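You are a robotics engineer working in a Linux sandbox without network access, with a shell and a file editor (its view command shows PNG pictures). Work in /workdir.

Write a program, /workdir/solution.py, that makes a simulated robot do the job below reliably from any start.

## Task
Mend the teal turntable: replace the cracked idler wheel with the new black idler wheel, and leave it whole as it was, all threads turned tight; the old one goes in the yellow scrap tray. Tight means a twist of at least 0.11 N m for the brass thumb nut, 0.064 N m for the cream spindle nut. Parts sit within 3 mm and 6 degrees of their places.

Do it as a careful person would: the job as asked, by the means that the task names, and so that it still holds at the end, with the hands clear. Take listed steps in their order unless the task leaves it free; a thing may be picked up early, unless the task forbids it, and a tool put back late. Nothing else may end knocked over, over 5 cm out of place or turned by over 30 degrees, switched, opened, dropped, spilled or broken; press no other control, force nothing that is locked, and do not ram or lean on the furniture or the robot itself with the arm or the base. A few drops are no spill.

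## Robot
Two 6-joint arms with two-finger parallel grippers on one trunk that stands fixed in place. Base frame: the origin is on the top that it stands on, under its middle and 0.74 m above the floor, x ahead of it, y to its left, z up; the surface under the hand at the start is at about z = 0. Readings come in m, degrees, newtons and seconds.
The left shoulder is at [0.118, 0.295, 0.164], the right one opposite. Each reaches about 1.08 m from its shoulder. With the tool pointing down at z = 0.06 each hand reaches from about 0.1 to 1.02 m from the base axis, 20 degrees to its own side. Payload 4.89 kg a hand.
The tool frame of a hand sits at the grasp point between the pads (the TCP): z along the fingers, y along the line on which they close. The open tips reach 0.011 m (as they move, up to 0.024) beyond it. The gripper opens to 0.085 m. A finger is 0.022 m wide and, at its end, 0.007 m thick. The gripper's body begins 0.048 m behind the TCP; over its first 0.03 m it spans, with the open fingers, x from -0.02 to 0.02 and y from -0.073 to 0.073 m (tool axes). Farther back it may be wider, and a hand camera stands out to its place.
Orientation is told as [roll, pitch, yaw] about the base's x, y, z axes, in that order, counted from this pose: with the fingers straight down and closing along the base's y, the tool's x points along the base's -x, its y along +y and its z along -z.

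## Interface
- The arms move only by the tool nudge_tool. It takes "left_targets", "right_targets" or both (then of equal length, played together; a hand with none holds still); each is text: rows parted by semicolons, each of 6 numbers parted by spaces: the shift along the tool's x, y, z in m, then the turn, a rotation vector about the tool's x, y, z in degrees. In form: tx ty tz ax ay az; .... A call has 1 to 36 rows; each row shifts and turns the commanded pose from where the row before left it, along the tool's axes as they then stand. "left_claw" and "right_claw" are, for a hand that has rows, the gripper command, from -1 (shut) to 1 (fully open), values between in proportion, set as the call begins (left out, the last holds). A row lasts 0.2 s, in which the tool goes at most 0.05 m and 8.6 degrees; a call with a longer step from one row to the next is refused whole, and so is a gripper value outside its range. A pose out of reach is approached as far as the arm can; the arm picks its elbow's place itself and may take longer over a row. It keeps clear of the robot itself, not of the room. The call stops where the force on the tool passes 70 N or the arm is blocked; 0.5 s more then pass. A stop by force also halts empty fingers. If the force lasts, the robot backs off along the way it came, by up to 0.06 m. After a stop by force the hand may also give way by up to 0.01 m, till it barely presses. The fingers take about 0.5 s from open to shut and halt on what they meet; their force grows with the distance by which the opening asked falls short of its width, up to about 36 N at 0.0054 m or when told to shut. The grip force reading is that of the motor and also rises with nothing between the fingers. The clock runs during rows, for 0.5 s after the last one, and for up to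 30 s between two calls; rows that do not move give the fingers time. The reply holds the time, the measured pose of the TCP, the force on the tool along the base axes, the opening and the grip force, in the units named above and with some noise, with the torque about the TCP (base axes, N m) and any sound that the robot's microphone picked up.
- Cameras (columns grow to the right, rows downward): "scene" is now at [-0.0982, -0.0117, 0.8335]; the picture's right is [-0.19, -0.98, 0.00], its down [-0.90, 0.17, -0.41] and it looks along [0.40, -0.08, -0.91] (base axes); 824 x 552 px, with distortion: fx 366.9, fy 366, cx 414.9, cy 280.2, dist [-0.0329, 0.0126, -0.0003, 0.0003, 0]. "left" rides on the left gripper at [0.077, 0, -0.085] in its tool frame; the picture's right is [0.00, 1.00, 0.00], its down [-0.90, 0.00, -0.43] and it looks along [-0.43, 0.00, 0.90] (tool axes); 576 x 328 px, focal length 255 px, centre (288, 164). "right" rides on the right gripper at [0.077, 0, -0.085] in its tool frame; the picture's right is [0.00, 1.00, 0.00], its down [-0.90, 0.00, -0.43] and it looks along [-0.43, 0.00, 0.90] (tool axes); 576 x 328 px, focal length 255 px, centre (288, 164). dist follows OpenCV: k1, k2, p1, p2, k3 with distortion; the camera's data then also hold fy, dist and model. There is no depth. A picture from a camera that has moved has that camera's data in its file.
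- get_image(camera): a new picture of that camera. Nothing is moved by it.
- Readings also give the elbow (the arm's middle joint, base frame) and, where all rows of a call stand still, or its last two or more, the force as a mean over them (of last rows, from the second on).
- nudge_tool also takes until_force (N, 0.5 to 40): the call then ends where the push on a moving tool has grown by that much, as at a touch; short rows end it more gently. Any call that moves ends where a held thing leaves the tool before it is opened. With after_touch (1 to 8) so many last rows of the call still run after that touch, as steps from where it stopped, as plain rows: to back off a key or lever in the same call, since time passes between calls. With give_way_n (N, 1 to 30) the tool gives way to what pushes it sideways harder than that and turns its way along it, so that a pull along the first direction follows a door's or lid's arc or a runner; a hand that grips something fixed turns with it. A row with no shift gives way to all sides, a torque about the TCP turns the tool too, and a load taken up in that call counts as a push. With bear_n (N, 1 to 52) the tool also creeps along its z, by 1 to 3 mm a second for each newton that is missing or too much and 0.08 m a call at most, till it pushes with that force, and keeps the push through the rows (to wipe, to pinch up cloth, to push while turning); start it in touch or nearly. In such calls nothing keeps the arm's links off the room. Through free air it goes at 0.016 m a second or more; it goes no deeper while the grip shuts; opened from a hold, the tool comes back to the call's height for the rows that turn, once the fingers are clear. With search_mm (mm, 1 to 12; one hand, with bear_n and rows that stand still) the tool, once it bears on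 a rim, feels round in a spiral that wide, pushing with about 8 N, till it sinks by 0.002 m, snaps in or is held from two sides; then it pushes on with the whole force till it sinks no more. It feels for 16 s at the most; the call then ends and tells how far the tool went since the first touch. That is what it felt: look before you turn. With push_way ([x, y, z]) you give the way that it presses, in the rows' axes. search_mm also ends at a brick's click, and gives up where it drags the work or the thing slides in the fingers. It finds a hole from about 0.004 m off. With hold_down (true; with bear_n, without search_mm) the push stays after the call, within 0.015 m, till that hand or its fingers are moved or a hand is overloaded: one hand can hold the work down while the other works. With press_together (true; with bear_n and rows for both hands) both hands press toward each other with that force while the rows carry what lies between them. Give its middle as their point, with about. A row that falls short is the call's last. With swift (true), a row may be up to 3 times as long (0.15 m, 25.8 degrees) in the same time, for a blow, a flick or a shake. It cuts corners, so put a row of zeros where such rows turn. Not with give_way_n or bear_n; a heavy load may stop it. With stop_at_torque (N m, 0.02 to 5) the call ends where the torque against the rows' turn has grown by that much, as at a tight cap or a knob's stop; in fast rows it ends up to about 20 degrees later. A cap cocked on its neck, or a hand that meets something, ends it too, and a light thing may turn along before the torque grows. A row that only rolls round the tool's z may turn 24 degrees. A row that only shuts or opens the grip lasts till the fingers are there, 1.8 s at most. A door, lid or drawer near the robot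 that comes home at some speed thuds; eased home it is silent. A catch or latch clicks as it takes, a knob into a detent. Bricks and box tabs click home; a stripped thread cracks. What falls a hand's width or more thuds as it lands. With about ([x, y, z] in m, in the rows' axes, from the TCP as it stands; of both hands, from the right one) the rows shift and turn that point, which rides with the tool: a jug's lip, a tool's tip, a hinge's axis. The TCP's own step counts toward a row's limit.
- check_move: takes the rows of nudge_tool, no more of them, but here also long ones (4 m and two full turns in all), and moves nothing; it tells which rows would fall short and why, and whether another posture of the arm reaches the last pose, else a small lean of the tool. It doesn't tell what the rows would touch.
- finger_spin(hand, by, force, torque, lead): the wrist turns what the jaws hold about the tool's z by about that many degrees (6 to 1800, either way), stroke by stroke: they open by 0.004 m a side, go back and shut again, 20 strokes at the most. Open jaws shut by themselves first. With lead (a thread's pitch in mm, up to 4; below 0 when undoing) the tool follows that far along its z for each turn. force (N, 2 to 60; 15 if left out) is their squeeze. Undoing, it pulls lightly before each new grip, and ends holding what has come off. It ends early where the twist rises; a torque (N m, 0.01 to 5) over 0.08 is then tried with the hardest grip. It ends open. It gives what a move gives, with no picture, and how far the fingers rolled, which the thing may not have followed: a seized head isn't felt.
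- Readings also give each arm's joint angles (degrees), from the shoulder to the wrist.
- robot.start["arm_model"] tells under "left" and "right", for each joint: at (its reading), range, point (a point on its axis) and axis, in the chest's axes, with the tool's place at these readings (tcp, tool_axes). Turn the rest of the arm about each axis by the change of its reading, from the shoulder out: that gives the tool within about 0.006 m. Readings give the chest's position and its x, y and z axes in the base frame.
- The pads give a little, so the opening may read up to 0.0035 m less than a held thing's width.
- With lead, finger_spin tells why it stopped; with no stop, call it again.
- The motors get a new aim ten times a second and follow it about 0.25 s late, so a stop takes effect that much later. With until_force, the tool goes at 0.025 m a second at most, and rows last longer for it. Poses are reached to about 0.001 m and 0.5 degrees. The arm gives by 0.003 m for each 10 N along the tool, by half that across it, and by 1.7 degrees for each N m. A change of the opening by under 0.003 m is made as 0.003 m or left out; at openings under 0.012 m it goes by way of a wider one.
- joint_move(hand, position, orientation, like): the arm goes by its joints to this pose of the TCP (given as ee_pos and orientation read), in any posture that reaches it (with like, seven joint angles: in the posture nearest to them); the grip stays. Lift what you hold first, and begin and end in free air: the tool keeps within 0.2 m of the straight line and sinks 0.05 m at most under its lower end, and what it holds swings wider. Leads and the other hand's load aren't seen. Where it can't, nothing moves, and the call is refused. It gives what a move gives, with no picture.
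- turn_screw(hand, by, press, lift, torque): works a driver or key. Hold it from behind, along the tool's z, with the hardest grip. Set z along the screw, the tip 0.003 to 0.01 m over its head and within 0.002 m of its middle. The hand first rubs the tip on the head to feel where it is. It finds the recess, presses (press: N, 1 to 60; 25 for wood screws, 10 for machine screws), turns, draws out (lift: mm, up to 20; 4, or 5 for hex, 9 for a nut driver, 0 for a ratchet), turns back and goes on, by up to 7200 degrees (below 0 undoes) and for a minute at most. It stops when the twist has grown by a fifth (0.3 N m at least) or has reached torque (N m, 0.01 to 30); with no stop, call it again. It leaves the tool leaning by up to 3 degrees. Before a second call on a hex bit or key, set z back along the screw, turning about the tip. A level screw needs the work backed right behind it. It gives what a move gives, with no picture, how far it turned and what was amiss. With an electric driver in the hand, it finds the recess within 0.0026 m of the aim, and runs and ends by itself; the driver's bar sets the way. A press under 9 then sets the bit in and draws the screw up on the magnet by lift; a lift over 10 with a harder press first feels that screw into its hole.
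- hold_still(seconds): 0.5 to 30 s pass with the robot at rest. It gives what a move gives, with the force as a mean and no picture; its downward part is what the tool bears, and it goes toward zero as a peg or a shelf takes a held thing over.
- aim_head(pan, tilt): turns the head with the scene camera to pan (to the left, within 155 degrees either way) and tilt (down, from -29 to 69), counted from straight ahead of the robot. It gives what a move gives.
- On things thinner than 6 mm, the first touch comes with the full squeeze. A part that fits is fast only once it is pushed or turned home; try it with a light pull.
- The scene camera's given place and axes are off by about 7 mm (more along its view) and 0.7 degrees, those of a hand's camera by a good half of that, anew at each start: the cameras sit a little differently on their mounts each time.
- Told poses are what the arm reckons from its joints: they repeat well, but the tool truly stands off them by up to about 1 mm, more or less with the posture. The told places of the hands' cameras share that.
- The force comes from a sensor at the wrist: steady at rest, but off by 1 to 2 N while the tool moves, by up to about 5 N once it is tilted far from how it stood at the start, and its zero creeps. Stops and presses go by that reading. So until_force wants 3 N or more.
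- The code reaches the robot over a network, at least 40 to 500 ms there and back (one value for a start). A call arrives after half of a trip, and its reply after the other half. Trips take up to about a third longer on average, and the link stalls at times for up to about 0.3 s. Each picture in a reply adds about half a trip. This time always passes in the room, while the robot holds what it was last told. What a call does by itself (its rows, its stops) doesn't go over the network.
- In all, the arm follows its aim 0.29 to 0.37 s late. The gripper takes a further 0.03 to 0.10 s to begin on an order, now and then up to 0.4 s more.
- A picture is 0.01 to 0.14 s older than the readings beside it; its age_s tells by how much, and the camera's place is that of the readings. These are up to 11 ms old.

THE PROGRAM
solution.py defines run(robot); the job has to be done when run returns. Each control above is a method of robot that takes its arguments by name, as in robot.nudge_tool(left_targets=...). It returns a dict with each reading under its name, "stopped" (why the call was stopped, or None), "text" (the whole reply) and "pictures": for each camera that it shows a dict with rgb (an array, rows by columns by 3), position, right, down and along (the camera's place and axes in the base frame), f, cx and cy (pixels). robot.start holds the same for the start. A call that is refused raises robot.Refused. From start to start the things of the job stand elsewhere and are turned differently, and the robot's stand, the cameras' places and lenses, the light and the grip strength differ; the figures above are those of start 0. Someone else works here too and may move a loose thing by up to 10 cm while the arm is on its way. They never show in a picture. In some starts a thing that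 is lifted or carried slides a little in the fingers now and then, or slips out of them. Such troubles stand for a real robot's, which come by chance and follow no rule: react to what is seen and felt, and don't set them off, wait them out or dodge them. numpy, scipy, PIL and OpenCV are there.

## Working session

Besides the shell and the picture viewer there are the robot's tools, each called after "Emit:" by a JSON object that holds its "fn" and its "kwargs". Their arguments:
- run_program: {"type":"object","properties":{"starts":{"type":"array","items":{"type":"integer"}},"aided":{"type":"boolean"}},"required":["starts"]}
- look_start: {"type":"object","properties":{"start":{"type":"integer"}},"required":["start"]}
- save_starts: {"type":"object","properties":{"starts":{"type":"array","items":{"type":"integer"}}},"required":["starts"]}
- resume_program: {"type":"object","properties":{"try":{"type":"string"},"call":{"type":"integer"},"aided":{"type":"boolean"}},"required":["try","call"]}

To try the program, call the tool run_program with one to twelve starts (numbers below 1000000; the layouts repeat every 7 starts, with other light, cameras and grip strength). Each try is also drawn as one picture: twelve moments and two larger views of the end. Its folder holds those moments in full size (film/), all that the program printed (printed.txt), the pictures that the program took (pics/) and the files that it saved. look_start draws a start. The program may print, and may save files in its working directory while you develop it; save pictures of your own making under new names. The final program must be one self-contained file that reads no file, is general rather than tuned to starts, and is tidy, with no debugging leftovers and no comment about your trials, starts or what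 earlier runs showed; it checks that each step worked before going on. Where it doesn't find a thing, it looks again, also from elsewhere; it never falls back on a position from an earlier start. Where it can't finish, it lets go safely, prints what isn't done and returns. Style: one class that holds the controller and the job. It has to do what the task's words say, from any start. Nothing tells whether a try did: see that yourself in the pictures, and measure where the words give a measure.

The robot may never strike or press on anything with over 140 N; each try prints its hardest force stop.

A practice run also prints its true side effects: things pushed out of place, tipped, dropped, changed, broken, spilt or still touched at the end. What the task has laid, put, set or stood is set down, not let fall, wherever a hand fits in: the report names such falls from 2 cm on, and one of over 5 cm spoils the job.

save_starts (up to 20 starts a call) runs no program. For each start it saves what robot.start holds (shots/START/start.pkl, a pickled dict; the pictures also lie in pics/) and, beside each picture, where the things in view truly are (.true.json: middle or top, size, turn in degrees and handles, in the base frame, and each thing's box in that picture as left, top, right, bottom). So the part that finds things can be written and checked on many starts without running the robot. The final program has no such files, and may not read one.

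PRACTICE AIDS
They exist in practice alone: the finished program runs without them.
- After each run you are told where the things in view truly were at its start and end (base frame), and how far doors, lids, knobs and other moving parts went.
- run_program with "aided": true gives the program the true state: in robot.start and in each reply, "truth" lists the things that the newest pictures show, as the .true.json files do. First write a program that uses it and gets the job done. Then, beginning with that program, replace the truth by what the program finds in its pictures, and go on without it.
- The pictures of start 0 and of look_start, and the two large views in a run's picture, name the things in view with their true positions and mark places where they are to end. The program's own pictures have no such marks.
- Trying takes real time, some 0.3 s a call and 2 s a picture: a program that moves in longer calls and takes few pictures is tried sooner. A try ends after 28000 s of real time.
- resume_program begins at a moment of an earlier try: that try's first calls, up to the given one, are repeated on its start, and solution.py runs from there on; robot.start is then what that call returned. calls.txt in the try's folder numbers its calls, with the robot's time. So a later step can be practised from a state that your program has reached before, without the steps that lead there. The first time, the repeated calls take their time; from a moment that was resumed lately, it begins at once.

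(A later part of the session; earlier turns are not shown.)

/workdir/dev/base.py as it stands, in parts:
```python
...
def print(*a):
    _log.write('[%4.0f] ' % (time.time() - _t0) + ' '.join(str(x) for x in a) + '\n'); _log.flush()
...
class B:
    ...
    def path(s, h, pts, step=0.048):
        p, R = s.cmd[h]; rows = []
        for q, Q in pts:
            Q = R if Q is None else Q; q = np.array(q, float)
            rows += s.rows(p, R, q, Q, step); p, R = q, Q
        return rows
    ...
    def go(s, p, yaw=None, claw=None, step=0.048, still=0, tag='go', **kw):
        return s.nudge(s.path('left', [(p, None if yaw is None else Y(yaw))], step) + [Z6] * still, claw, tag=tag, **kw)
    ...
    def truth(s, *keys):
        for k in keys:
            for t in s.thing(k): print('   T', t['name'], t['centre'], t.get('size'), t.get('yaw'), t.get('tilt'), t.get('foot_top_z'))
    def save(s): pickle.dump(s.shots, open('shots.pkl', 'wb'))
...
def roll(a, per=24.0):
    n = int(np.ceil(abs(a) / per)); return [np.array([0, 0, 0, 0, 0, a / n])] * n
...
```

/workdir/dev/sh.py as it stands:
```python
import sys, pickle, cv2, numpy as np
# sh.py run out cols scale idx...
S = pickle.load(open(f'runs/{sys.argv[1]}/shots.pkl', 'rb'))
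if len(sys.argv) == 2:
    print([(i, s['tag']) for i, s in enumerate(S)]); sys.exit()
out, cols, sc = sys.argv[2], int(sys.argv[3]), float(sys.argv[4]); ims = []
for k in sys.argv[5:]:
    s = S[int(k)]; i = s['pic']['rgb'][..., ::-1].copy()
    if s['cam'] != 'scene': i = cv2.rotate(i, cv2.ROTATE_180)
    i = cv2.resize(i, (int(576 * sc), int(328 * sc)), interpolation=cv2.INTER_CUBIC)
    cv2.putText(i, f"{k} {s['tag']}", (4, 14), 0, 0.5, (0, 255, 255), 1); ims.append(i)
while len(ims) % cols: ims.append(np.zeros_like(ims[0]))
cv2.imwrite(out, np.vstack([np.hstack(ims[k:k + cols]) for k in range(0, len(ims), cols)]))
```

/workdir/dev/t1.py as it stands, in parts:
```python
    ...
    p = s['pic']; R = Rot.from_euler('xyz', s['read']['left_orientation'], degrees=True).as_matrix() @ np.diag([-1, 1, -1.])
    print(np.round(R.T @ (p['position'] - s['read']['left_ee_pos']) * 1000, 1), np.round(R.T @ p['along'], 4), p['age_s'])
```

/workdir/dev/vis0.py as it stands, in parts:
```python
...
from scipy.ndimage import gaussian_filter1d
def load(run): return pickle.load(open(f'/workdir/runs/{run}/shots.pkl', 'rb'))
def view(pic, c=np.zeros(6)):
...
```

Emit:
{"fn": "run_program", "kwargs": {"starts": [2,10], "aided": true}}

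```text
start 2: the program ran to its end; ended at 145 s after 91 calls; force stops 0; side effects: none; picture: runs/008_start2/film.png
truly, at the start (base frame, m): teal turntable middle [0.2, 0.015, 0.062], turned -94.0 degrees; black idler wheel middle [0.074, -0.262, 0.024], turned -102.0 degrees; turntable platter middle [0.203, 0.053, 0.081], turned -94.0 degrees; red centre ring middle [0.203, 0.053, 0.101], turned -94.0 degrees; cream spindle nut middle [0.203, 0.053, 0.119], turned -94.0 degrees; yellow scrap tray top [0.246, -0.25, 0.004], turned -121.0 degrees; turntable leaflet middle [0.447, 0.029, 0.133], turned -87.0 degrees; red bead middle [0.51, -0.4, 0.014], turned -8.0 degrees; orange flannel middle [0.596, 0.442, 0.007], its own corners [[0.685, 0.589, 0.001], [0.535, 0.593, 0.001], [0.523, 0.293, 0.001], [0.622, 0.293, 0.021]], 40% lying open
truly, at the end (base frame, m): teal turntable middle [0.2, 0.015, 0.062], turned -94.0 degrees; black idler wheel middle [0.074, -0.262, 0.024], turned -102.0 degrees; turntable platter middle [0.203, 0.053, 0.081], turned -94.0 degrees; red centre ring middle [0.203, 0.053, 0.101], turned -94.0 degrees; cream spindle nut middle [0.203, 0.053, 0.119], turned -94.0 degrees; yellow scrap tray top [0.246, -0.25, 0.004], turned -121.0 degrees; orange flannel middle [0.596, 0.442, 0.007], its own corners [[0.685, 0.589, 0.001], [0.535, 0.593, 0.001], [0.523, 0.293, 0.001], [0.622, 0.293, 0.021]], 40% lying open; turntable leaflet middle [0.447, 0.029, 0.133], turned -87.0 degrees

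start 10: the program ran to its end; ended at 132 s after 91 calls; force stops 0; side effects: none; picture: runs/008_start10/film.png
truly, at the start (base frame, m): teal turntable middle [0.184, 0.075, 0.062], turned -94.0 degrees; black idler wheel middle [0.064, -0.219, 0.024], turned -93.0 degrees; turntable platter middle [0.187, 0.113, 0.081], turned -94.0 degrees; red centre ring middle [0.187, 0.113, 0.101], turned -94.0 degrees; cream spindle nut middle [0.187, 0.113, 0.119], turned -94.0 degrees; yellow scrap tray top [0.256, -0.213, 0.004], turned -98.0 degrees; turntable leaflet middle [0.451, 0.059, 0.133], turned -83.0 degrees; orange flannel middle [0.596, 0.442, 0.007], its own corners [[0.685, 0.589, 0.001], [0.535, 0.593, 0.001], [0.523, 0.293, 0.001], [0.622, 0.293, 0.021]], 40% lying open
truly, at the end (base frame, m): teal turntable middle [0.184, 0.075, 0.062], turned -94.0 degrees; black idler wheel middle [0.064, -0.219, 0.024], turned -93.0 degrees; turntable platter middle [0.187, 0.113, 0.081], turned -94.0 degrees; red centre ring middle [0.187, 0.113, 0.101], turned -94.0 degrees; cream spindle nut middle [0.187, 0.113, 0.119], turned -94.0 degrees; yellow scrap tray top [0.256, -0.213, 0.004], turned -98.0 degrees; orange flannel middle [0.596, 0.442, 0.007], its own corners [[0.685, 0.589, 0.001], [0.535, 0.593, 0.001], [0.523, 0.293, 0.001], [0.622, 0.293, 0.021]], 40% lying open; turntable leaflet middle [0.451, 0.059, 0.133], turned -83.0 degrees
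```

```bash
cd /workdir; tail -n +10 runs/008_start2/log.txt | cut -c1-420; grep -E "steps|descent|dither|touch" runs/008_start10/log.txt | cut -c1-420; python3 dev/sh.py 008_start2 v/a.png 3 1.1 10 11 12 13 14 15
```

```text
[  67] at [0.0, -0.1, 1.3]
[  91] steps of .3 on axis 0 [[0.1, -0.1, 1.2], [0.1, -0.1, 1.2], [1.2, -0.3, 1.1], [1.2, -0.3, 1.1], [1.2, -0.3, 1.1], [2.0, 0.2, 1.1], [1.9, 0.1, 1.1], [1.0, 0.3, 0.9], [1.2, 0.3, 0.9], [1.2, 0.3, 0.9], [0.3, 0.4, 1.0], [0.3, 0.3, 1.0]]
[ 117] steps of .3 on axis 1 [[0.3, 0.3, 1.0], [0.3, 0.4, 1.0], [0.3, 0.3, 1.0], [0.5, 1.4, 1.1], [0.5, 1.4, 1.1], [0.5, 1.4, 1.1], [0.5, 1.4, 1.1], [0.5, 1.4, 1.1], [0.5, 1.4, 1.1], [0.2, 0.3, 1.1], [0.2, 0.3, 1.1], [0.2, 0.3, 1.1]]
[ 132] descent [[0.3, 0.2, 1.1], [0.3, 0.3, 1.3], [0.0, 0.5, 1.5], [0.3, 0.3, 1.1], [0.4, 0.1, 1.7], [0.2, 0.1, 1.8]]
[ 166] dither [([0.2, -0.0, 1.6], [0.2, 0.1, 1.6]), ([0.3, 0.3, 1.5], [0.2, -0.1, 1.3]), ([-0.1, -0.4, 1.4], [0.0, -0.5, 1.1]), ([0.1, 0.0, 1.7], [0.1, 0.2, 1.6])]
[ 170]        t91.7 [0.15, 0.11, 0.1714] e [0.0, 0.0, 1.4] [0.0, 0.1, 146.1] F [-0.3, 0.2, 0.0] T [-0.04, -0.04, 0.0] o 0.0852 0.0
[ 176] roll24 t95.5 [0.15, 0.1102, 0.1713] e [0.0, 0.2, 1.3] [0.0, -0.1, 116.1] F [0.0, -0.6, 0.8] T [0.09, -0.01, -0.01] o 0.0852 0.1
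[ 183] back   t99.2 [0.1498, 0.11, 0.1718] e [-0.2, 0.0, 1.8] [-0.1, -0.1, 146.1] F [-0.5, 0.3, 0.3] T [-0.03, -0.07, -0.02] o 0.0852 0.0
[ 183] refused 36 row 1 steps farther than a row can; nothing moved
[ 184] refused 60 row 1 steps farther than a row can; nothing moved
[ 187] helix  t101.4 [0.1498, 0.11, 0.1716] e [-0.2, 0.0, 1.3] [0.0, -0.1, -141.9] F [0.3, -0.3, 0.4] T [0.04, 0.04, -0.01] o 0.0852 0.0
[ 190]        t103.0 [0.1498, 0.11, 0.1715] e [-0.2, 0.0, 1.2] [0.0, -0.1, -79.1] F [0.5, -0.1, 0.5] T [0.01, 0.07, -0.01] o 0.0852 0.0
[ 194] via    t105.9 [0.2458, -0.2502, 0.1212] e [-0.2, -0.2, 1.2] [0.0, 0.0, -90.0] F [0.1, -0.2, 0.9] T [0.01, 0.02, 0.0] o 0.0852 0.1
[ 200] via    t108.3 [0.1039, -0.2321, 0.1417] e [-0.1, -0.1, 1.7] [0.1, 0.0, -90.0] F [0.2, -0.1, -0.3] T [0.01, 0.02, -0.02] o 0.0852 0.0
[ 204] go     t110.3 [0.0739, -0.2617, 0.0865] e [-0.1, 0.3, 1.5] [0.1, 0.0, -90.0] F [1.0, 0.3, 0.5] T [-0.04, 0.15, 0.0] o 0.0604 0.0
[ 210] go     t113.1 [0.074, -0.2617, 0.0866] e [-0.0, 0.3, 1.6] [0.1, 0.0, -45.0] F [-0.1, 0.1, 0.0] T [-0.01, -0.01, 0.0] o 0.0604 0.0
[ 217] go     t116.9 [0.074, -0.2618, 0.0863] e [-0.0, 0.2, 1.3] [0.0, -0.1, -134.9] F [0.1, -0.2, 0.2] T [0.04, 0.01, -0.01] o 0.0604 0.1
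[ 223] go     t119.7 [0.0741, -0.2618, 0.0517] e [0.1, 0.2, 1.7] [-0.1, 0.0, -90.0] F [-0.3, -0.1, 0.1] T [0.01, -0.02, 0.01] o 0.0604 0.1
[ 235] via    t126.1 [0.3795, 0.3999, 0.0415] e [-0.5, -0.1, 1.5] [-0.1, -0.1, 0.1] F [-0.5, 0.2, -0.4] T [-0.04, -0.07, 0.0] o 0.0604 0.1
[ 238] go     t127.6 [0.3797, 0.4, 0.0334] e [-0.3, 0.0, 1.4] [0.0, -0.1, 0.0] F [0.38, -0.02, 0.72] T [0.01, 0.05, 0.0] o 0.016 0.1
[ 242] touch  t130.8 [0.3801, 0.3999, 0.0245] e [0.1, -0.1, 14.5] [0.0, -0.1, 0.0] F [-0.8, -0.4, 0.8] T [0.04, -0.12, 0.01] o 0.016 0.1 stopped in row 12 (left hand): the force on the tool changed by as much as was asked; the commanded pose now lies on the row's line, as far along as the tool got
[ 245]        t132.1 [0.38, 0.3999, 0.0245] e [-0.1, 0.0, 0.0] [0.0, -0.1, 0.0] F [-0.86, -0.08, 0.9] T [0.01, -0.12, 0.0] o 0.016 0.0
[ 247] go     t133.7 [0.3798, 0.4, 0.0315] e [-0.2, 0.0, -0.5] [0.0, -0.1, 0.0] F [-0.24, -0.22, 0.15] T [-0.01, -0.03, 0.0] o 0.044 0.1
[ 253] touch  t136.9 [0.3796, 0.3999, 0.022] e [-0.4, -0.1, 12.0] [0.0, -0.1, 0.0] F [-0.4, 0.2, 1.1] T [-0.01, -0.08, 0.0] o 0.044 0.2 stopped in row 12 (left hand): the force on the tool changed by as much as was asked; the commanded pose now lies on the row's line, as far along as the tool got
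[ 256]        t138.3 [0.3795, 0.3999, 0.022] e [-0.1, 0.0, 0.0] [0.0, -0.1, 0.0] F [-0.4, 0.17, 0.81] T [-0.06, -0.06, 0.0] o 0.044 0.0
[ 258] go     t139.9 [0.3797, 0.4001, 0.0323] e [-0.3, 0.1, 0.3] [0.1, 0.3, 0.0] F [-0.92, -0.23, -0.3] T [0.08, -0.12, -0.01] o 0.06 0.1
[ 265] touch  t143.8 [0.3801, 0.4002, 0.019] e [0.1, 0.2, 9.0] [0.0, 0.3, 0.0] F [0.7, -0.1, 1.5] T [-0.02, 0.06, 0.01] o 0.06 0.2 stopped in row 16 (left hand): the force on the tool changed by as much as was asked; the commanded pose now lies on the row's line, as far along as the tool got
[ 268]        t145.2 [0.3801, 0.4002, 0.019] e [0.0, 0.0, 0.0] [0.1, 0.3, 0.0] F [0.61, -0.25, 1.05] T [-0.02, 0.09, 0.01] o 0.0604 0.5
[  88] steps of .3 on axis 0 [[0.3, -0.4, 0.3], [0.3, -0.4, 0.3], [1.4, -0.1, 0.4], [1.4, -0.1, 0.4], [1.4, -0.1, 0.4], [1.4, -0.1, 0.4], [1.4, -0.1, 0.4], [1.4, -0.1, 0.4], [1.4, -0.1, 0.4], [0.4, -0.4, 0.3], [0.4, -0.4, 0.4], [0.4, -0.4, 0.3]]
[ 110] steps of .3 on axis 1 [[0.4, -0.4, 0.3], [0.2, 0.7, 0.5], [0.2, 0.6, 0.4], [0.2, 0.6, 0.4], [0.2, 0.6, 0.4], [-0.1, 1.3, 0.3], [-0.1, 1.3, 0.3], [0.1, 0.4, 0.1], [0.1, 0.4, 0.2], [0.0, 0.4, 0.1], [0.0, 0.4, 0.1], [0.2, -0.5, 0.1]]
[ 126] descent [[0.3, -0.4, 1.0], [0.5, -0.7, 0.4], [0.5, -0.4, -0.3], [0.3, -0.7, 0.7], [0.5, -0.6, 0.6], [0.4, -1.0, 0.6]]
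[ 154] dither [([-0.1, -0.7, 0.9], [0.2, -0.5, 0.9]), ([0.7, -0.6, 0.7], [0.5, 0.0, 1.3]), ([0.5, -0.2, -0.1], [0.0, -0.1, 0.7]), ([-0.1, -0.5, 0.8], [0.0, 0.1, 0.8])]
[ 171] refused 36 row 1 steps farther than a row can; nothing moved
[ 172] refused 60 row 1 steps farther than a row can; nothing moved
[ 227] touch  t118.4 [0.3804, 0.3998, 0.0241] e [0.4, -0.2, 14.1] [0.0, 0.0, 0.1] F [0.2, -0.1, 0.6] T [0.03, 0.0, 0.01] o 0.0155 0.0 stopped in row 11 (left hand): the force on the tool changed by as much as was asked; the commanded pose now lies on the row's line, as far along as the tool got
[ 237] touch  t124.2 [0.3802, 0.3997, 0.022] e [0.2, -0.3, 12.0] [0.0, 0.0, 0.1] F [0.3, 0.1, 0.5] T [0.0, 0.04, 0.02] o 0.0435 0.0 stopped in row 13 (left hand): the force on the tool changed by as much as was asked; the commanded pose now lies on the row's line, as far along as the tool got
[ 248] touch  t130.6 [0.3803, 0.4006, 0.019] e [0.3, 0.6, 9.0] [0.0, -0.1, -0.4] F [0.4, -0.1, 0.6] T [0.02, 0.05, -0.01] o 0.0601 0.1 stopped in row 15 (left hand): the force on the tool changed by as much as was asked; the commanded pose now lies on the row's line, as far along as the tool got
```

View /workdir/v/a.png

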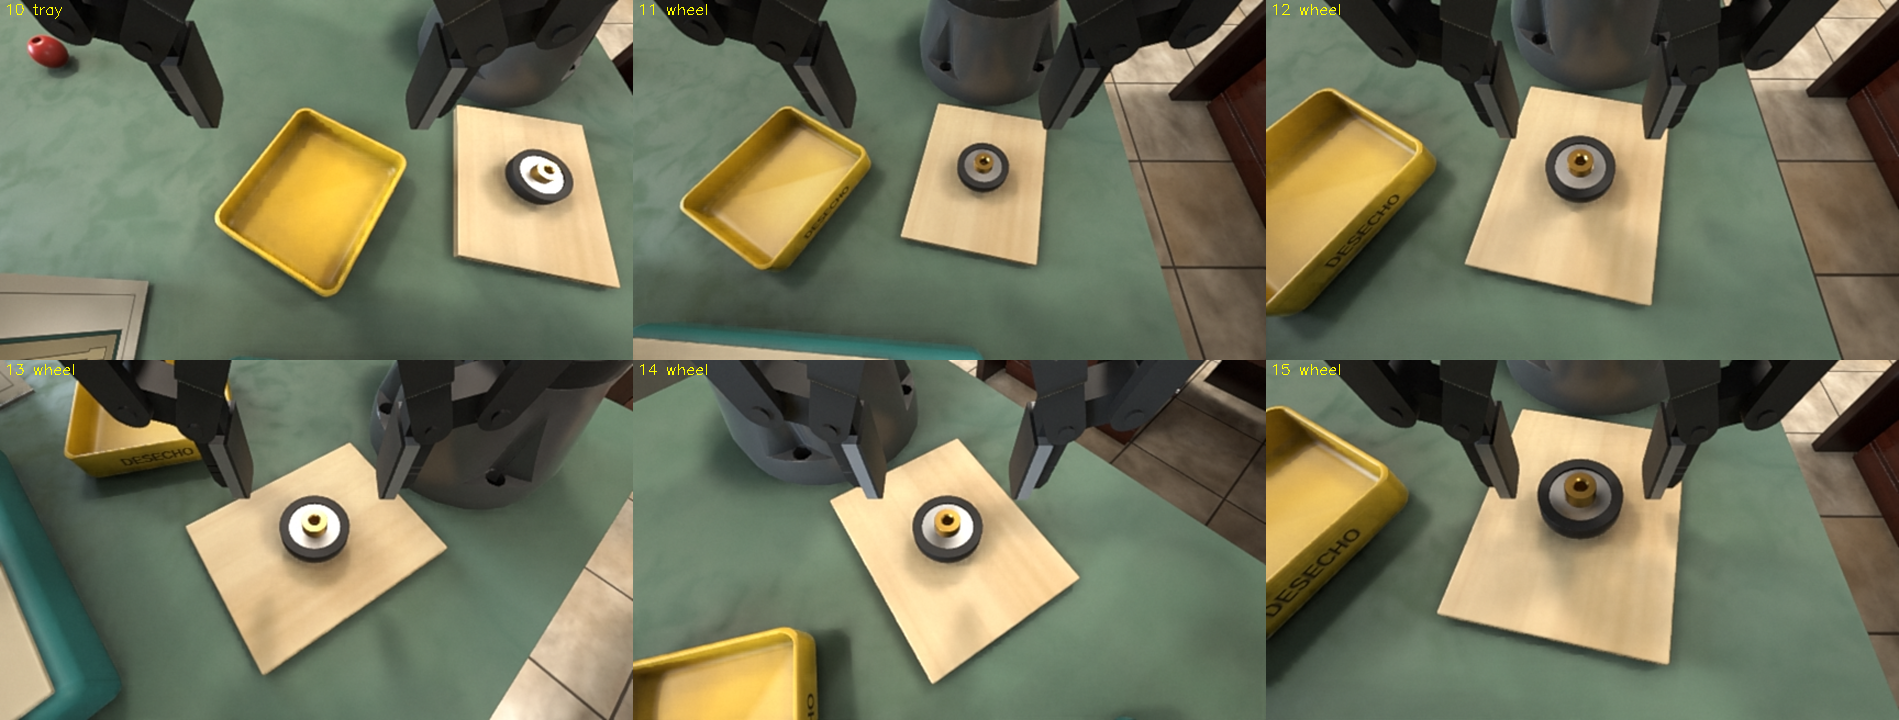

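```bash
cd /workdir; grep -ci "short" runs/007_start1/log.txt; cat > dev/vision.py <<'EOF'
    # ------------------------------------------------------------------ outlines

    @staticmethod
    def circle(r, z, side=0, tone=ANY, at=(0.0, 0.0)):
        """Rows of point, tangent, outward normal, side (1 near, -1 far, 0 all) and inner tone."""
        n = int(np.clip(r / 0.0005, 20, 120))
        a = (np.arange(n) + 0.5) * 2 * np.pi / n
        c, s, o = np.cos(a), np.sin(a), np.zeros(n)
        return np.c_[at[0] + r * c, at[1] + r * s, o + z, -s, c, o, c, s, o, o + side, np.tile(tone, (n, 1))]

    @staticmethod
    def box(x0, x1, y0, y1, z, side=0, tone=ANY, pitch=0.002):
        """The same rows for a level rectangle, without its corners."""
        corners = np.array([[x0, y0, z], [x1, y0, z], [x1, y1, z], [x0, y1, z]])
        rows = []
        for a, b in zip(corners, np.roll(corners, -1, 0)):
            length = np.linalg.norm(b - a)
            t = (b - a) / length
            rows += [np.r_[a + t * d, t, t[1], -t[0], 0, side, tone] for d in np.arange(pitch, length - pitch / 2, pitch)]
        return np.array(rows)

    # ------------------------------------------------------------------ seeing

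    def mount(self, view, fix):
        """Sets a view's camera from its told place and the correction `fix` (shift, turn)."""
        view.pos = view.told_pos + fix[:3] @ view.told_axes
        view.axes = Rotation.from_rotvec(fix[3:]).as_matrix().T @ view.told_axes
        return view

    def view_of(self, picture, reading=None):
        view = SimpleNamespace(
            rgb=picture["rgb"].astype(np.float32), told_pos=np.array(picture["position"], float),
            told_axes=np.array([picture["right"], picture["down"], picture["along"]], float),
            f=np.array([picture["f"], picture.get("fy", picture["f"])]),
            centre=np.array([picture["cx"], picture["cy"]]) - 0.5, dist=picture.get("dist"), tool=None)
        if reading is None:
            return self.mount(view, np.zeros(6))
        view.tool, view.opening = self.pose_of(reading, "left"), reading["left_opening"]
        return self.mount(view, self.camera_fix)

    @staticmethod
    def project(view, points):
        q = (points - view.pos) @ view.axes.T
        uv = q[..., :2] / np.maximum(q[..., 2:], 1e-3)
        if view.dist is not None:
            r2 = np.minimum(np.sum(uv ** 2, -1, keepdims=True), 2.5)
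            uv = uv * (1 + r2 * (view.dist[0] + r2 * view.dist[1]))
        return uv * view.f + view.centre

    def in_sight(self, view, points):
        """Which points lie in the picture and not behind the fingers."""
        uv = self.project(view, points)
        seen = np.all((uv > 3) & (uv < np.array(view.rgb.shape[1::-1]) - 4), -1)
        if view.tool is None:
            return seen
        tcp, axes = view.tool
        eye, p = (view.pos - tcp) @ axes, (points - tcp) @ axes
        tip, inner = self.tip(view.opening), view.opening / 2 - 0.001
        for back in (-0.001, 0.006, 0.014, 0.024, 0.036, 0.05, 0.07):
            share = (tip - back - eye[2]) / np.maximum(p[..., 2] - eye[2], 1e-3)
            x, y = eye[0] + share * (p[..., 0] - eye[0]), np.abs(eye[1] + share * (p[..., 1] - eye[1]))
            wide = back > 0.03
            seen &= ~((share < 1.02) & (np.abs(x) < (0.021 if wide else 0.013)) & (y > (0 if back > 0.06 else inner))
                      & (y < inner + 0.011 + 0.7 * back))
        return seen

    @staticmethod
    def placed(outline, pose):
        """An outline's points, tangents and normals at a pose (x, y, z, yaw, and a lean about x and y)."""
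        turn = Rotation.from_euler("zxy", np.r_[pose[3:], 0, 0][:3]).as_matrix()
        return outline[:, :3] @ turn.T + pose[:3], outline[:, 3:6] @ turn.T, outline[:, 6:9] @ turn.T

    def edges(self, view, outline, pose, reach):
        """Looks across the outline for the picture's edges, up to `reach` pixels to each side."""
        p, t, n = self.placed(outline, pose)
        ray = view.pos - p
        facing = np.sum(n * ray, 1) / np.linalg.norm(ray, axis=1)
        used = np.flatnonzero(self.in_sight(view, p) & ((outline[:, 9] == 0) | (outline[:, 9] * facing > 0.02)))
        if len(used) == 0:
            return used, np.zeros((0, 2)), np.zeros((0, 2)), np.zeros(0)
        uv = self.project(view, p[used])
        along = self.project(view, p[used] + 1e-4 * t[used]) - uv
        along /= np.linalg.norm(along, axis=1, keepdims=True) + 1e-9
        across = np.c_[along[:, 1], -along[:, 0]]
        across *= np.sign(np.sum(across * (self.project(view, p[used] + 1e-4 * n[used]) - uv), 1))[:, None]
        steps = np.arange(-reach - 1.5, reach + 1.51, 0.25)
        profile = 0
        for k in (-1, 0, 1):
            m = (uv[:, None] + steps[:, None] * across[:, None] + k * along[:, None]).astype(np.float32)
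            profile = profile + cv2.remap(view.rgb, m[..., 0], m[..., 1], cv2.INTER_CUBIC, borderMode=cv2.BORDER_REPLICATE)
        slope = gaussian_filter1d(profile, 2.0, axis=1, order=1) * 4 / 3
        tone = outline[used, 10:]
        strength = np.where(tone.any(1)[:, None], -np.einsum("nsc,nc->ns", slope, tone), np.linalg.norm(slope, axis=2) * 0.7)
        peak = (strength[:, 1:-1] > strength[:, :-2]) & (strength[:, 1:-1] >= strength[:, 2:])
        merit = np.where(peak, strength[:, 1:-1], 0) * np.exp(-0.5 * (steps[1:-1] / reach) ** 2) * (np.abs(steps[1:-1]) < reach + 0.5)
        i, k = np.argmax(merit, 1) + 1, np.arange(len(used))
        a, b, c = strength[k, i - 1], strength[k, i], strength[k, i + 1]
        offset = steps[i] + 0.25 * np.clip(0.5 * (a - c) / np.minimum(a - 2 * b + c, -1e-6), -1, 1)
        return used, uv + offset[:, None] * across, across, np.clip((b - 1.5) / 6, 0, 1) * (merit.max(1) > 0)

    def fit(self, views, outline, pose, spread, reach=4.0, calibrate=False):
        """Moves an outline onto the edges in the views. `spread` says how far each pose value may go.

        Returns the pose and the share of the outline in sight that lies on an edge."""
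        pose, spread = np.array(pose, float), np.array(spread, float)
        free = np.flatnonzero(spread > 0)
        start, scale = pose[free], spread[free]
        if calibrate:
            start, scale = np.r_[start, np.zeros(6)], np.r_[scale, 0.004, 0.004, 0.008, [0.007] * 3]
        x = np.zeros(len(start))

        def apply(x):
            values = start + x * scale
            pose[free] = values[:len(free)]
            if calibrate:
                self.camera_fix = values[len(free):]
                for view in views:
                    self.mount(view, self.camera_fix)

        def misses(x):
            apply(x)
            points = self.placed(outline, pose)[0]
            return np.concatenate([np.sum((self.project(v, points[used]) - uv) * across, 1)
                                   for v, (used, uv, across, _) in zip(views, found)])

        apply(x)
        for width in [w for w in (16.0, 8.0, 4.0, 2.5) if w <= reach] + [1.5, 1.5]:
            found = [self.edges(v, outline, pose, width) for v in views]
            trust = np.concatenate([f[3] for f in found])
            if trust.sum() < 5:
                return pose, 0.0
            miss = misses(x)
            slope = np.stack([(misses(x + 1e-3 * e) - miss) * 1e3 for e in np.eye(len(x))], 1)
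            step = np.zeros(len(x))
            for soft in (1.0, 0.6, 0.4, 0.3, 0.25, 0.25):
                w = trust / (1 + ((miss + slope @ step) / (soft * width)) ** 2) ** 2 / (0.3 * width) ** 2
                step = -np.linalg.solve((slope.T * w) @ slope + np.eye(len(x)), (slope.T * w) @ miss + x)
            x = x + step
            apply(x)
        on_edge = (np.abs(misses(x)) < 0.8) * np.minimum(2 * trust, 1)
        return pose, float(on_edge.sum() / max(len(on_edge), 0.2 * len(outline) * len(views)))
EOF
cat > dev/vt.py <<'EOF'
import numpy as np, cv2, pickle
from types import SimpleNamespace
from scipy.spatial.transform import Rotation
from scipy.ndimage import gaussian_filter1d
np.set_printoptions(suppress=True, linewidth=200)
ANY = (0., 0., 0.); DARK = (-.4, -.4, -.2); LIGHT = (.5, .5, 0.); RED = (.7, -.7, 0); UNRED = (-.7, .7, 0); BLUE = (-.7, 0, .7); BRASS = (.5, .2, -.7)
exec('''class V:
    camera_fix = np.zeros(6)
    @staticmethod
    def pose_of(r, h): return np.array(r[h + "_ee_pos"]), Rotation.from_euler("xyz", r[h + "_orientation"], degrees=True).as_matrix() @ np.diag([-1., 1, -1])
    @staticmethod
    def tip(w): return float(np.interp(w, [0.016, 0.032, 0.044, 0.06, 0.085], [0.0243, 0.0233, 0.022, 0.019, 0.011]))
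''' + open('/workdir/dev/vision.py').read())
_c = {}
def load(run):
    if run not in _c: _c[run] = pickle.load(open(f'/workdir/runs/{run}/shots.pkl', 'rb'))
    return _c[run]
def T(s, key, i=0):
    t = [t for t in s['truth'] if key in t['name'] and 'foot_top_z' in t][i]; return np.array([*t['centre'][:2], t['foot_top_z'][0], np.radians(t['yaw'])])
def draw(v, view, outline, pose, half=50, size=400):
    p, t, n = v.placed(outline, pose); c = np.round(v.project(view, p).mean(0)); sc = size / (2 * half)
    im = cv2.resize(cv2.getRectSubPix(np.clip(view.rgb[..., ::-1], 0, 255).astype(np.uint8), (2 * half, 2 * half), (c[0] + .5, c[1] + .5)), (size, size), interpolation=cv2.INTER_CUBIC)
    used, uv, across, trust = v.edges(view, outline, pose, 1.5)
    for q, u, w in zip(v.project(view, p[used]), uv, trust):
        good = np.linalg.norm(q - u) < .8 and w > .3
        cv2.circle(im, tuple(np.round(((q - c + half - .5) * sc - .5) * 8).astype(int)), 10, (0, 255, 0) if good else (255, 0, 255), -1, cv2.LINE_AA, 3)
    return cv2.rotate(im, cv2.ROTATE_180)
def sheet(ims, cols, out='v/a.png'):
    while len(ims) % cols: ims.append(np.zeros_like(ims[0]))
    cv2.imwrite(out, np.vstack([np.hstack(ims[k:k + cols]) for k in range(0, len(ims), cols)]))
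def dims(v, groups, make, d0, spread, free=None):
    """groups: list of (V, views, pose); fits the dimensions d that make(d) uses"""
    d = np.array(d0, float); groups = [list(g) for g in groups]
    for it, width in enumerate((2.5, 1.5, 1.5, 1.5)):
        Js, rs, ws = [], [], []; k = int((np.array(spread) > 0).sum()); fr = np.flatnonzero(np.array(spread) > 0)
        o = make(d)
        for gi, g in enumerate(groups):
            g[2], q = g[0].fit(g[1], o, g[2], spread, 4 if it == 0 else 1.5)
            for view in g[1]:
                used, uv, ac, tr = g[0].edges(view, o, g[2], width)
                f = lambda dd, pp: np.sum((V.project(view, V.placed(make(dd), pp)[0][used]) - uv) * ac, 1)
                r = f(d, g[2]); J = np.zeros((len(r), len(d) + k * len(groups)))
                for j in range(len(d)): J[:, j] = (f(d + 1e-8 * np.eye(len(d))[j], g[2]) - r) / 1e-8
                for j, a in enumerate(fr): J[:, len(d) + gi * k + j] = (f(d, g[2] + 1e-6 * np.eye(len(g[2]))[a]) - r) / 1e-6
                Js.append(J); rs.append(r); ws.append(tr)
        J, r, tr = np.vstack(Js), np.concatenate(rs), np.concatenate(ws); st = np.zeros(J.shape[1])
        for soft in (1, .6, .4, .3):
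            w = tr / (1 + ((r + J @ st) / (soft * width)) ** 2) ** 2
            st = -np.linalg.solve((J.T * w) @ J + np.eye(len(st)) * 1e5, (J.T * w) @ r)
        d = d + st[:len(d)]
    return d, groups, np.median(np.abs(r[tr > .3]))
def calibrated(run, mat):
    v = V(); sh = [s for s in load(run) if s['tag'] == 'calib']; views = [v.view_of(s['pic'], s['read']) for s in sh]
    p = T(sh[0], 'platter'); p[2] = 0.052
    pose, q = v.fit(views, mat, p, [.02, .02, 0, 0], 16, True)
    return v, views, pose, q
EOF
cat > dev/t2.py <<'EOF'
import sys; sys.path.insert(0, 'dev')
from vt import *
import time
RUNS = ('007_start0', '007_start1', '007_start4', '008_start2', '008_start10')
for r, dz in ((0.0887, 0), (0.0887, 0.0008), (0.0885, 0.0008), (0.0889, 0.0008)):
  mat = np.vstack([V.circle(r, 0.042, -1, DARK), V.circle(r, 0.042 - dz, 1, DARK)])
  print(r, dz)
  for run in RUNS:
    t = time.time(); v, views, pose, q = calibrated(run, mat)
    per = [v.fit([w], mat, pose, [.01, .01, .01, 0], 1.5)[0][:3] - pose[:3] for w in views]
    print(run, np.round(v.camera_fix * 1000, 1), np.round(pose[:2] * 1000, 2), round(q, 2), round(time.time() - t, 2), np.round(np.array(per) * 1000, 1).tolist())
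EOF
python3 dev/t2.py
```

```text
0
0.0887 0
007_start0 [-3.  -1.8  7.4 -4.3  4.8  2.4] [213.18 105.15] 0.96 0.2 [[-0.1, 0.1, -0.1], [0.0, -0.1, -0.0], [-0.2, 0.4, 0.1], [0.1, 0.0, 0.0], [-0.0, -0.0, 0.0]]
007_start1 [ 3.5  2.4 11.9 -3.1  4.9  1.4] [194.72  41.66] 1.0 0.26 [[-0.1, -0.1, -0.2], [-0.0, -0.0, 0.1], [-0.0, 0.1, -0.1], [0.0, -0.0, -0.0], [0.1, -0.1, 0.4]]
007_start4 [ 0.6 -2.3  1.2 -0.7  0.9 -3.2] [199.46  74.64] 1.0 0.24 [[-0.0, -0.0, 0.0], [-0.0, 0.0, -0.1], [0.0, 0.1, -0.1], [0.0, -0.0, 0.1], [-0.0, -0.0, 0.0]]
008_start2 [ -0.5  -1.1 -10.4   8.5  -5.5  -3.6] [203.41  52.42] 1.0 0.29 [[-0.1, -0.1, -0.3], [0.0, 0.0, 0.2], [-0.1, 0.1, 0.2], [0.0, -0.1, -0.1], [-0.0, -0.2, 0.4], [-0.0, 0.0, -0.0], [0.0, -0.0, -0.1], [-0.1, 0.1, -0.5]]
008_start10 [ 1.2  1.5  3.2 -3.7  3.2  7.5] [186.44 113.7 ] 0.99 0.29 [[-0.2, -0.4, -0.5], [0.0, 0.0, 0.2], [-0.1, 0.0, 0.0], [0.1, -0.1, -0.2], [0.1, 0.0, 0.0], [0.0, 0.1, 0.4], [0.1, -0.1, -0.1], [-0.2, -0.0, -0.5]]
0.0887 0.0008
007_start0 [-3.  -1.8  7.4 -4.3  4.8  2.4] [213.18 105.15] 0.96 0.14 [[-0.1, 0.1, -0.1], [0.0, -0.1, -0.0], [-0.2, 0.4, 0.1], [0.1, 0.0, 0.0], [-0.0, -0.0, 0.0]]
007_start1 [ 3.5  2.4 11.9 -3.1  4.9  1.4] [194.72  41.66] 1.0 0.1 [[-0.1, -0.1, -0.2], [-0.0, -0.0, 0.1], [-0.0, 0.1, -0.1], [0.0, -0.0, -0.0], [0.1, -0.1, 0.4]]
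007_start4 [ 0.6 -2.3  1.2 -0.7  0.9 -3.2] [199.46  74.64] 1.0 0.1 [[-0.0, -0.0, 0.0], [-0.0, 0.0, -0.1], [0.0, 0.1, -0.1], [0.0, -0.0, 0.1], [-0.0, -0.0, 0.0]]
008_start2 [ -0.5  -1.1 -10.4   8.6  -5.5  -3.5] [203.4   52.42] 1.0 0.18 [[-0.1, -0.1, -0.3], [0.0, 0.0, 0.1], [-0.1, 0.1, 0.2], [0.0, -0.1, -0.1], [-0.0, -0.2, 0.4], [-0.0, 0.0, -0.0], [0.0, -0.0, -0.1], [-0.2, 0.1, -0.6]]
008_start10 [ 1.2  1.5  3.2 -3.7  3.1  7.5] [186.42 113.69] 0.99 0.23 [[-0.2, -0.3, -0.4], [0.1, 0.1, 0.2], [-0.1, 0.0, 0.0], [0.1, -0.1, -0.2], [0.1, 0.0, 0.0], [0.1, 0.1, 0.4], [0.1, -0.2, -0.1], [-0.2, -0.0, -0.5]]
0.0885 0.0008
007_start0 [-3.  -1.8  7.8 -3.9  4.9  2.5] [213.18 105.17] 0.97 0.18 [[-0.0, 0.1, -0.1], [0.0, -0.2, -0.1], [-0.2, 0.4, 0.0], [0.0, -0.0, -0.0], [0.0, -0.0, 0.1]]
007_start1 [ 3.   2.4 12.3 -2.7  7.5 -3.2] [194.72  41.67] 0.99 0.18 [[-0.0, -0.0, -0.1], [-0.0, -0.0, 0.1], [-0.0, 0.1, -0.1], [0.0, -0.1, -0.0], [0.3, -0.2, 0.6]]
007_start4 [ 0.6 -2.3  1.6 -0.6  1.1 -3.5] [199.47  74.65] 1.0 0.19 [[-0.0, -0.0, 0.1], [-0.0, 0.0, -0.1], [0.0, 0.1, -0.1], [0.0, -0.0, 0.1], [0.0, -0.0, 0.2]]
008_start2 [ -0.6  -0.9 -10.    9.1  -5.4  -3.3] [203.42  52.43] 1.0 0.28 [[-0.1, -0.1, -0.2], [0.0, -0.0, 0.1], [-0.1, 0.1, 0.2], [0.0, 0.0, -0.0], [-0.0, -0.3, 0.5], [-0.0, 0.0, -0.0], [0.1, -0.1, 0.0], [-0.1, 0.1, -0.5]]
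008_start10 [ 1.2  1.7  3.6 -2.9  3.1  8.1] [186.45 113.7 ] 1.0 0.28 [[-0.2, -0.3, -0.4], [0.0, 0.0, 0.2], [-0.1, 0.0, -0.0], [-0.0, 0.0, -0.2], [0.1, -0.1, 0.1], [0.0, 0.1, 0.4], [0.2, -0.2, 0.1], [-0.1, -0.0, -0.5]]
0.0889 0.0008
007_start0 [-3.  -1.9  7.  -4.6  4.6  2.5] [213.18 105.13] 0.96 0.18 [[-0.1, 0.1, -0.1], [0.0, -0.1, 0.0], [-0.2, 0.4, 0.1], [0.1, 0.0, 0.1], [-0.0, -0.0, -0.1]]
007_start1 [ 3.8  2.3 11.6 -3.5  3.1  4.1] [194.73  41.66] 1.0 0.18 [[-0.1, -0.1, -0.3], [-0.0, -0.0, 0.2], [-0.0, 0.1, -0.1], [0.0, -0.0, -0.0], [0.0, -0.1, 0.3]]
007_start4 [ 0.7 -2.4  0.8 -0.8  0.5 -2.8] [199.45  74.64] 1.0 0.18 [[-0.0, -0.0, -0.0], [-0.0, 0.0, -0.1], [0.0, 0.1, -0.0], [0.1, -0.0, 0.2], [-0.0, -0.0, -0.1]]
008_start2 [ -0.6  -1.2 -10.8   7.9  -5.5  -3.8] [203.39  52.41] 1.0 0.28 [[-0.1, -0.1, -0.3], [0.0, 0.0, 0.2], [-0.1, 0.1, 0.2], [0.1, -0.2, -0.2], [0.0, -0.1, 0.3], [0.0, 0.0, -0.0], [-0.1, -0.0, -0.2], [-0.3, 0.1, -0.7]]
008_start10 [ 1.2  1.3  2.8 -4.5  3.4  6.8] [186.39 113.69] 0.99 0.28 [[-0.2, -0.4, -0.5], [0.1, 0.1, 0.2], [-0.1, -0.0, 0.1], [0.2, -0.3, -0.3], [0.1, 0.1, -0.1], [0.1, 0.1, 0.4], [0.0, -0.2, -0.2], [-0.3, -0.1, -0.6]]
```

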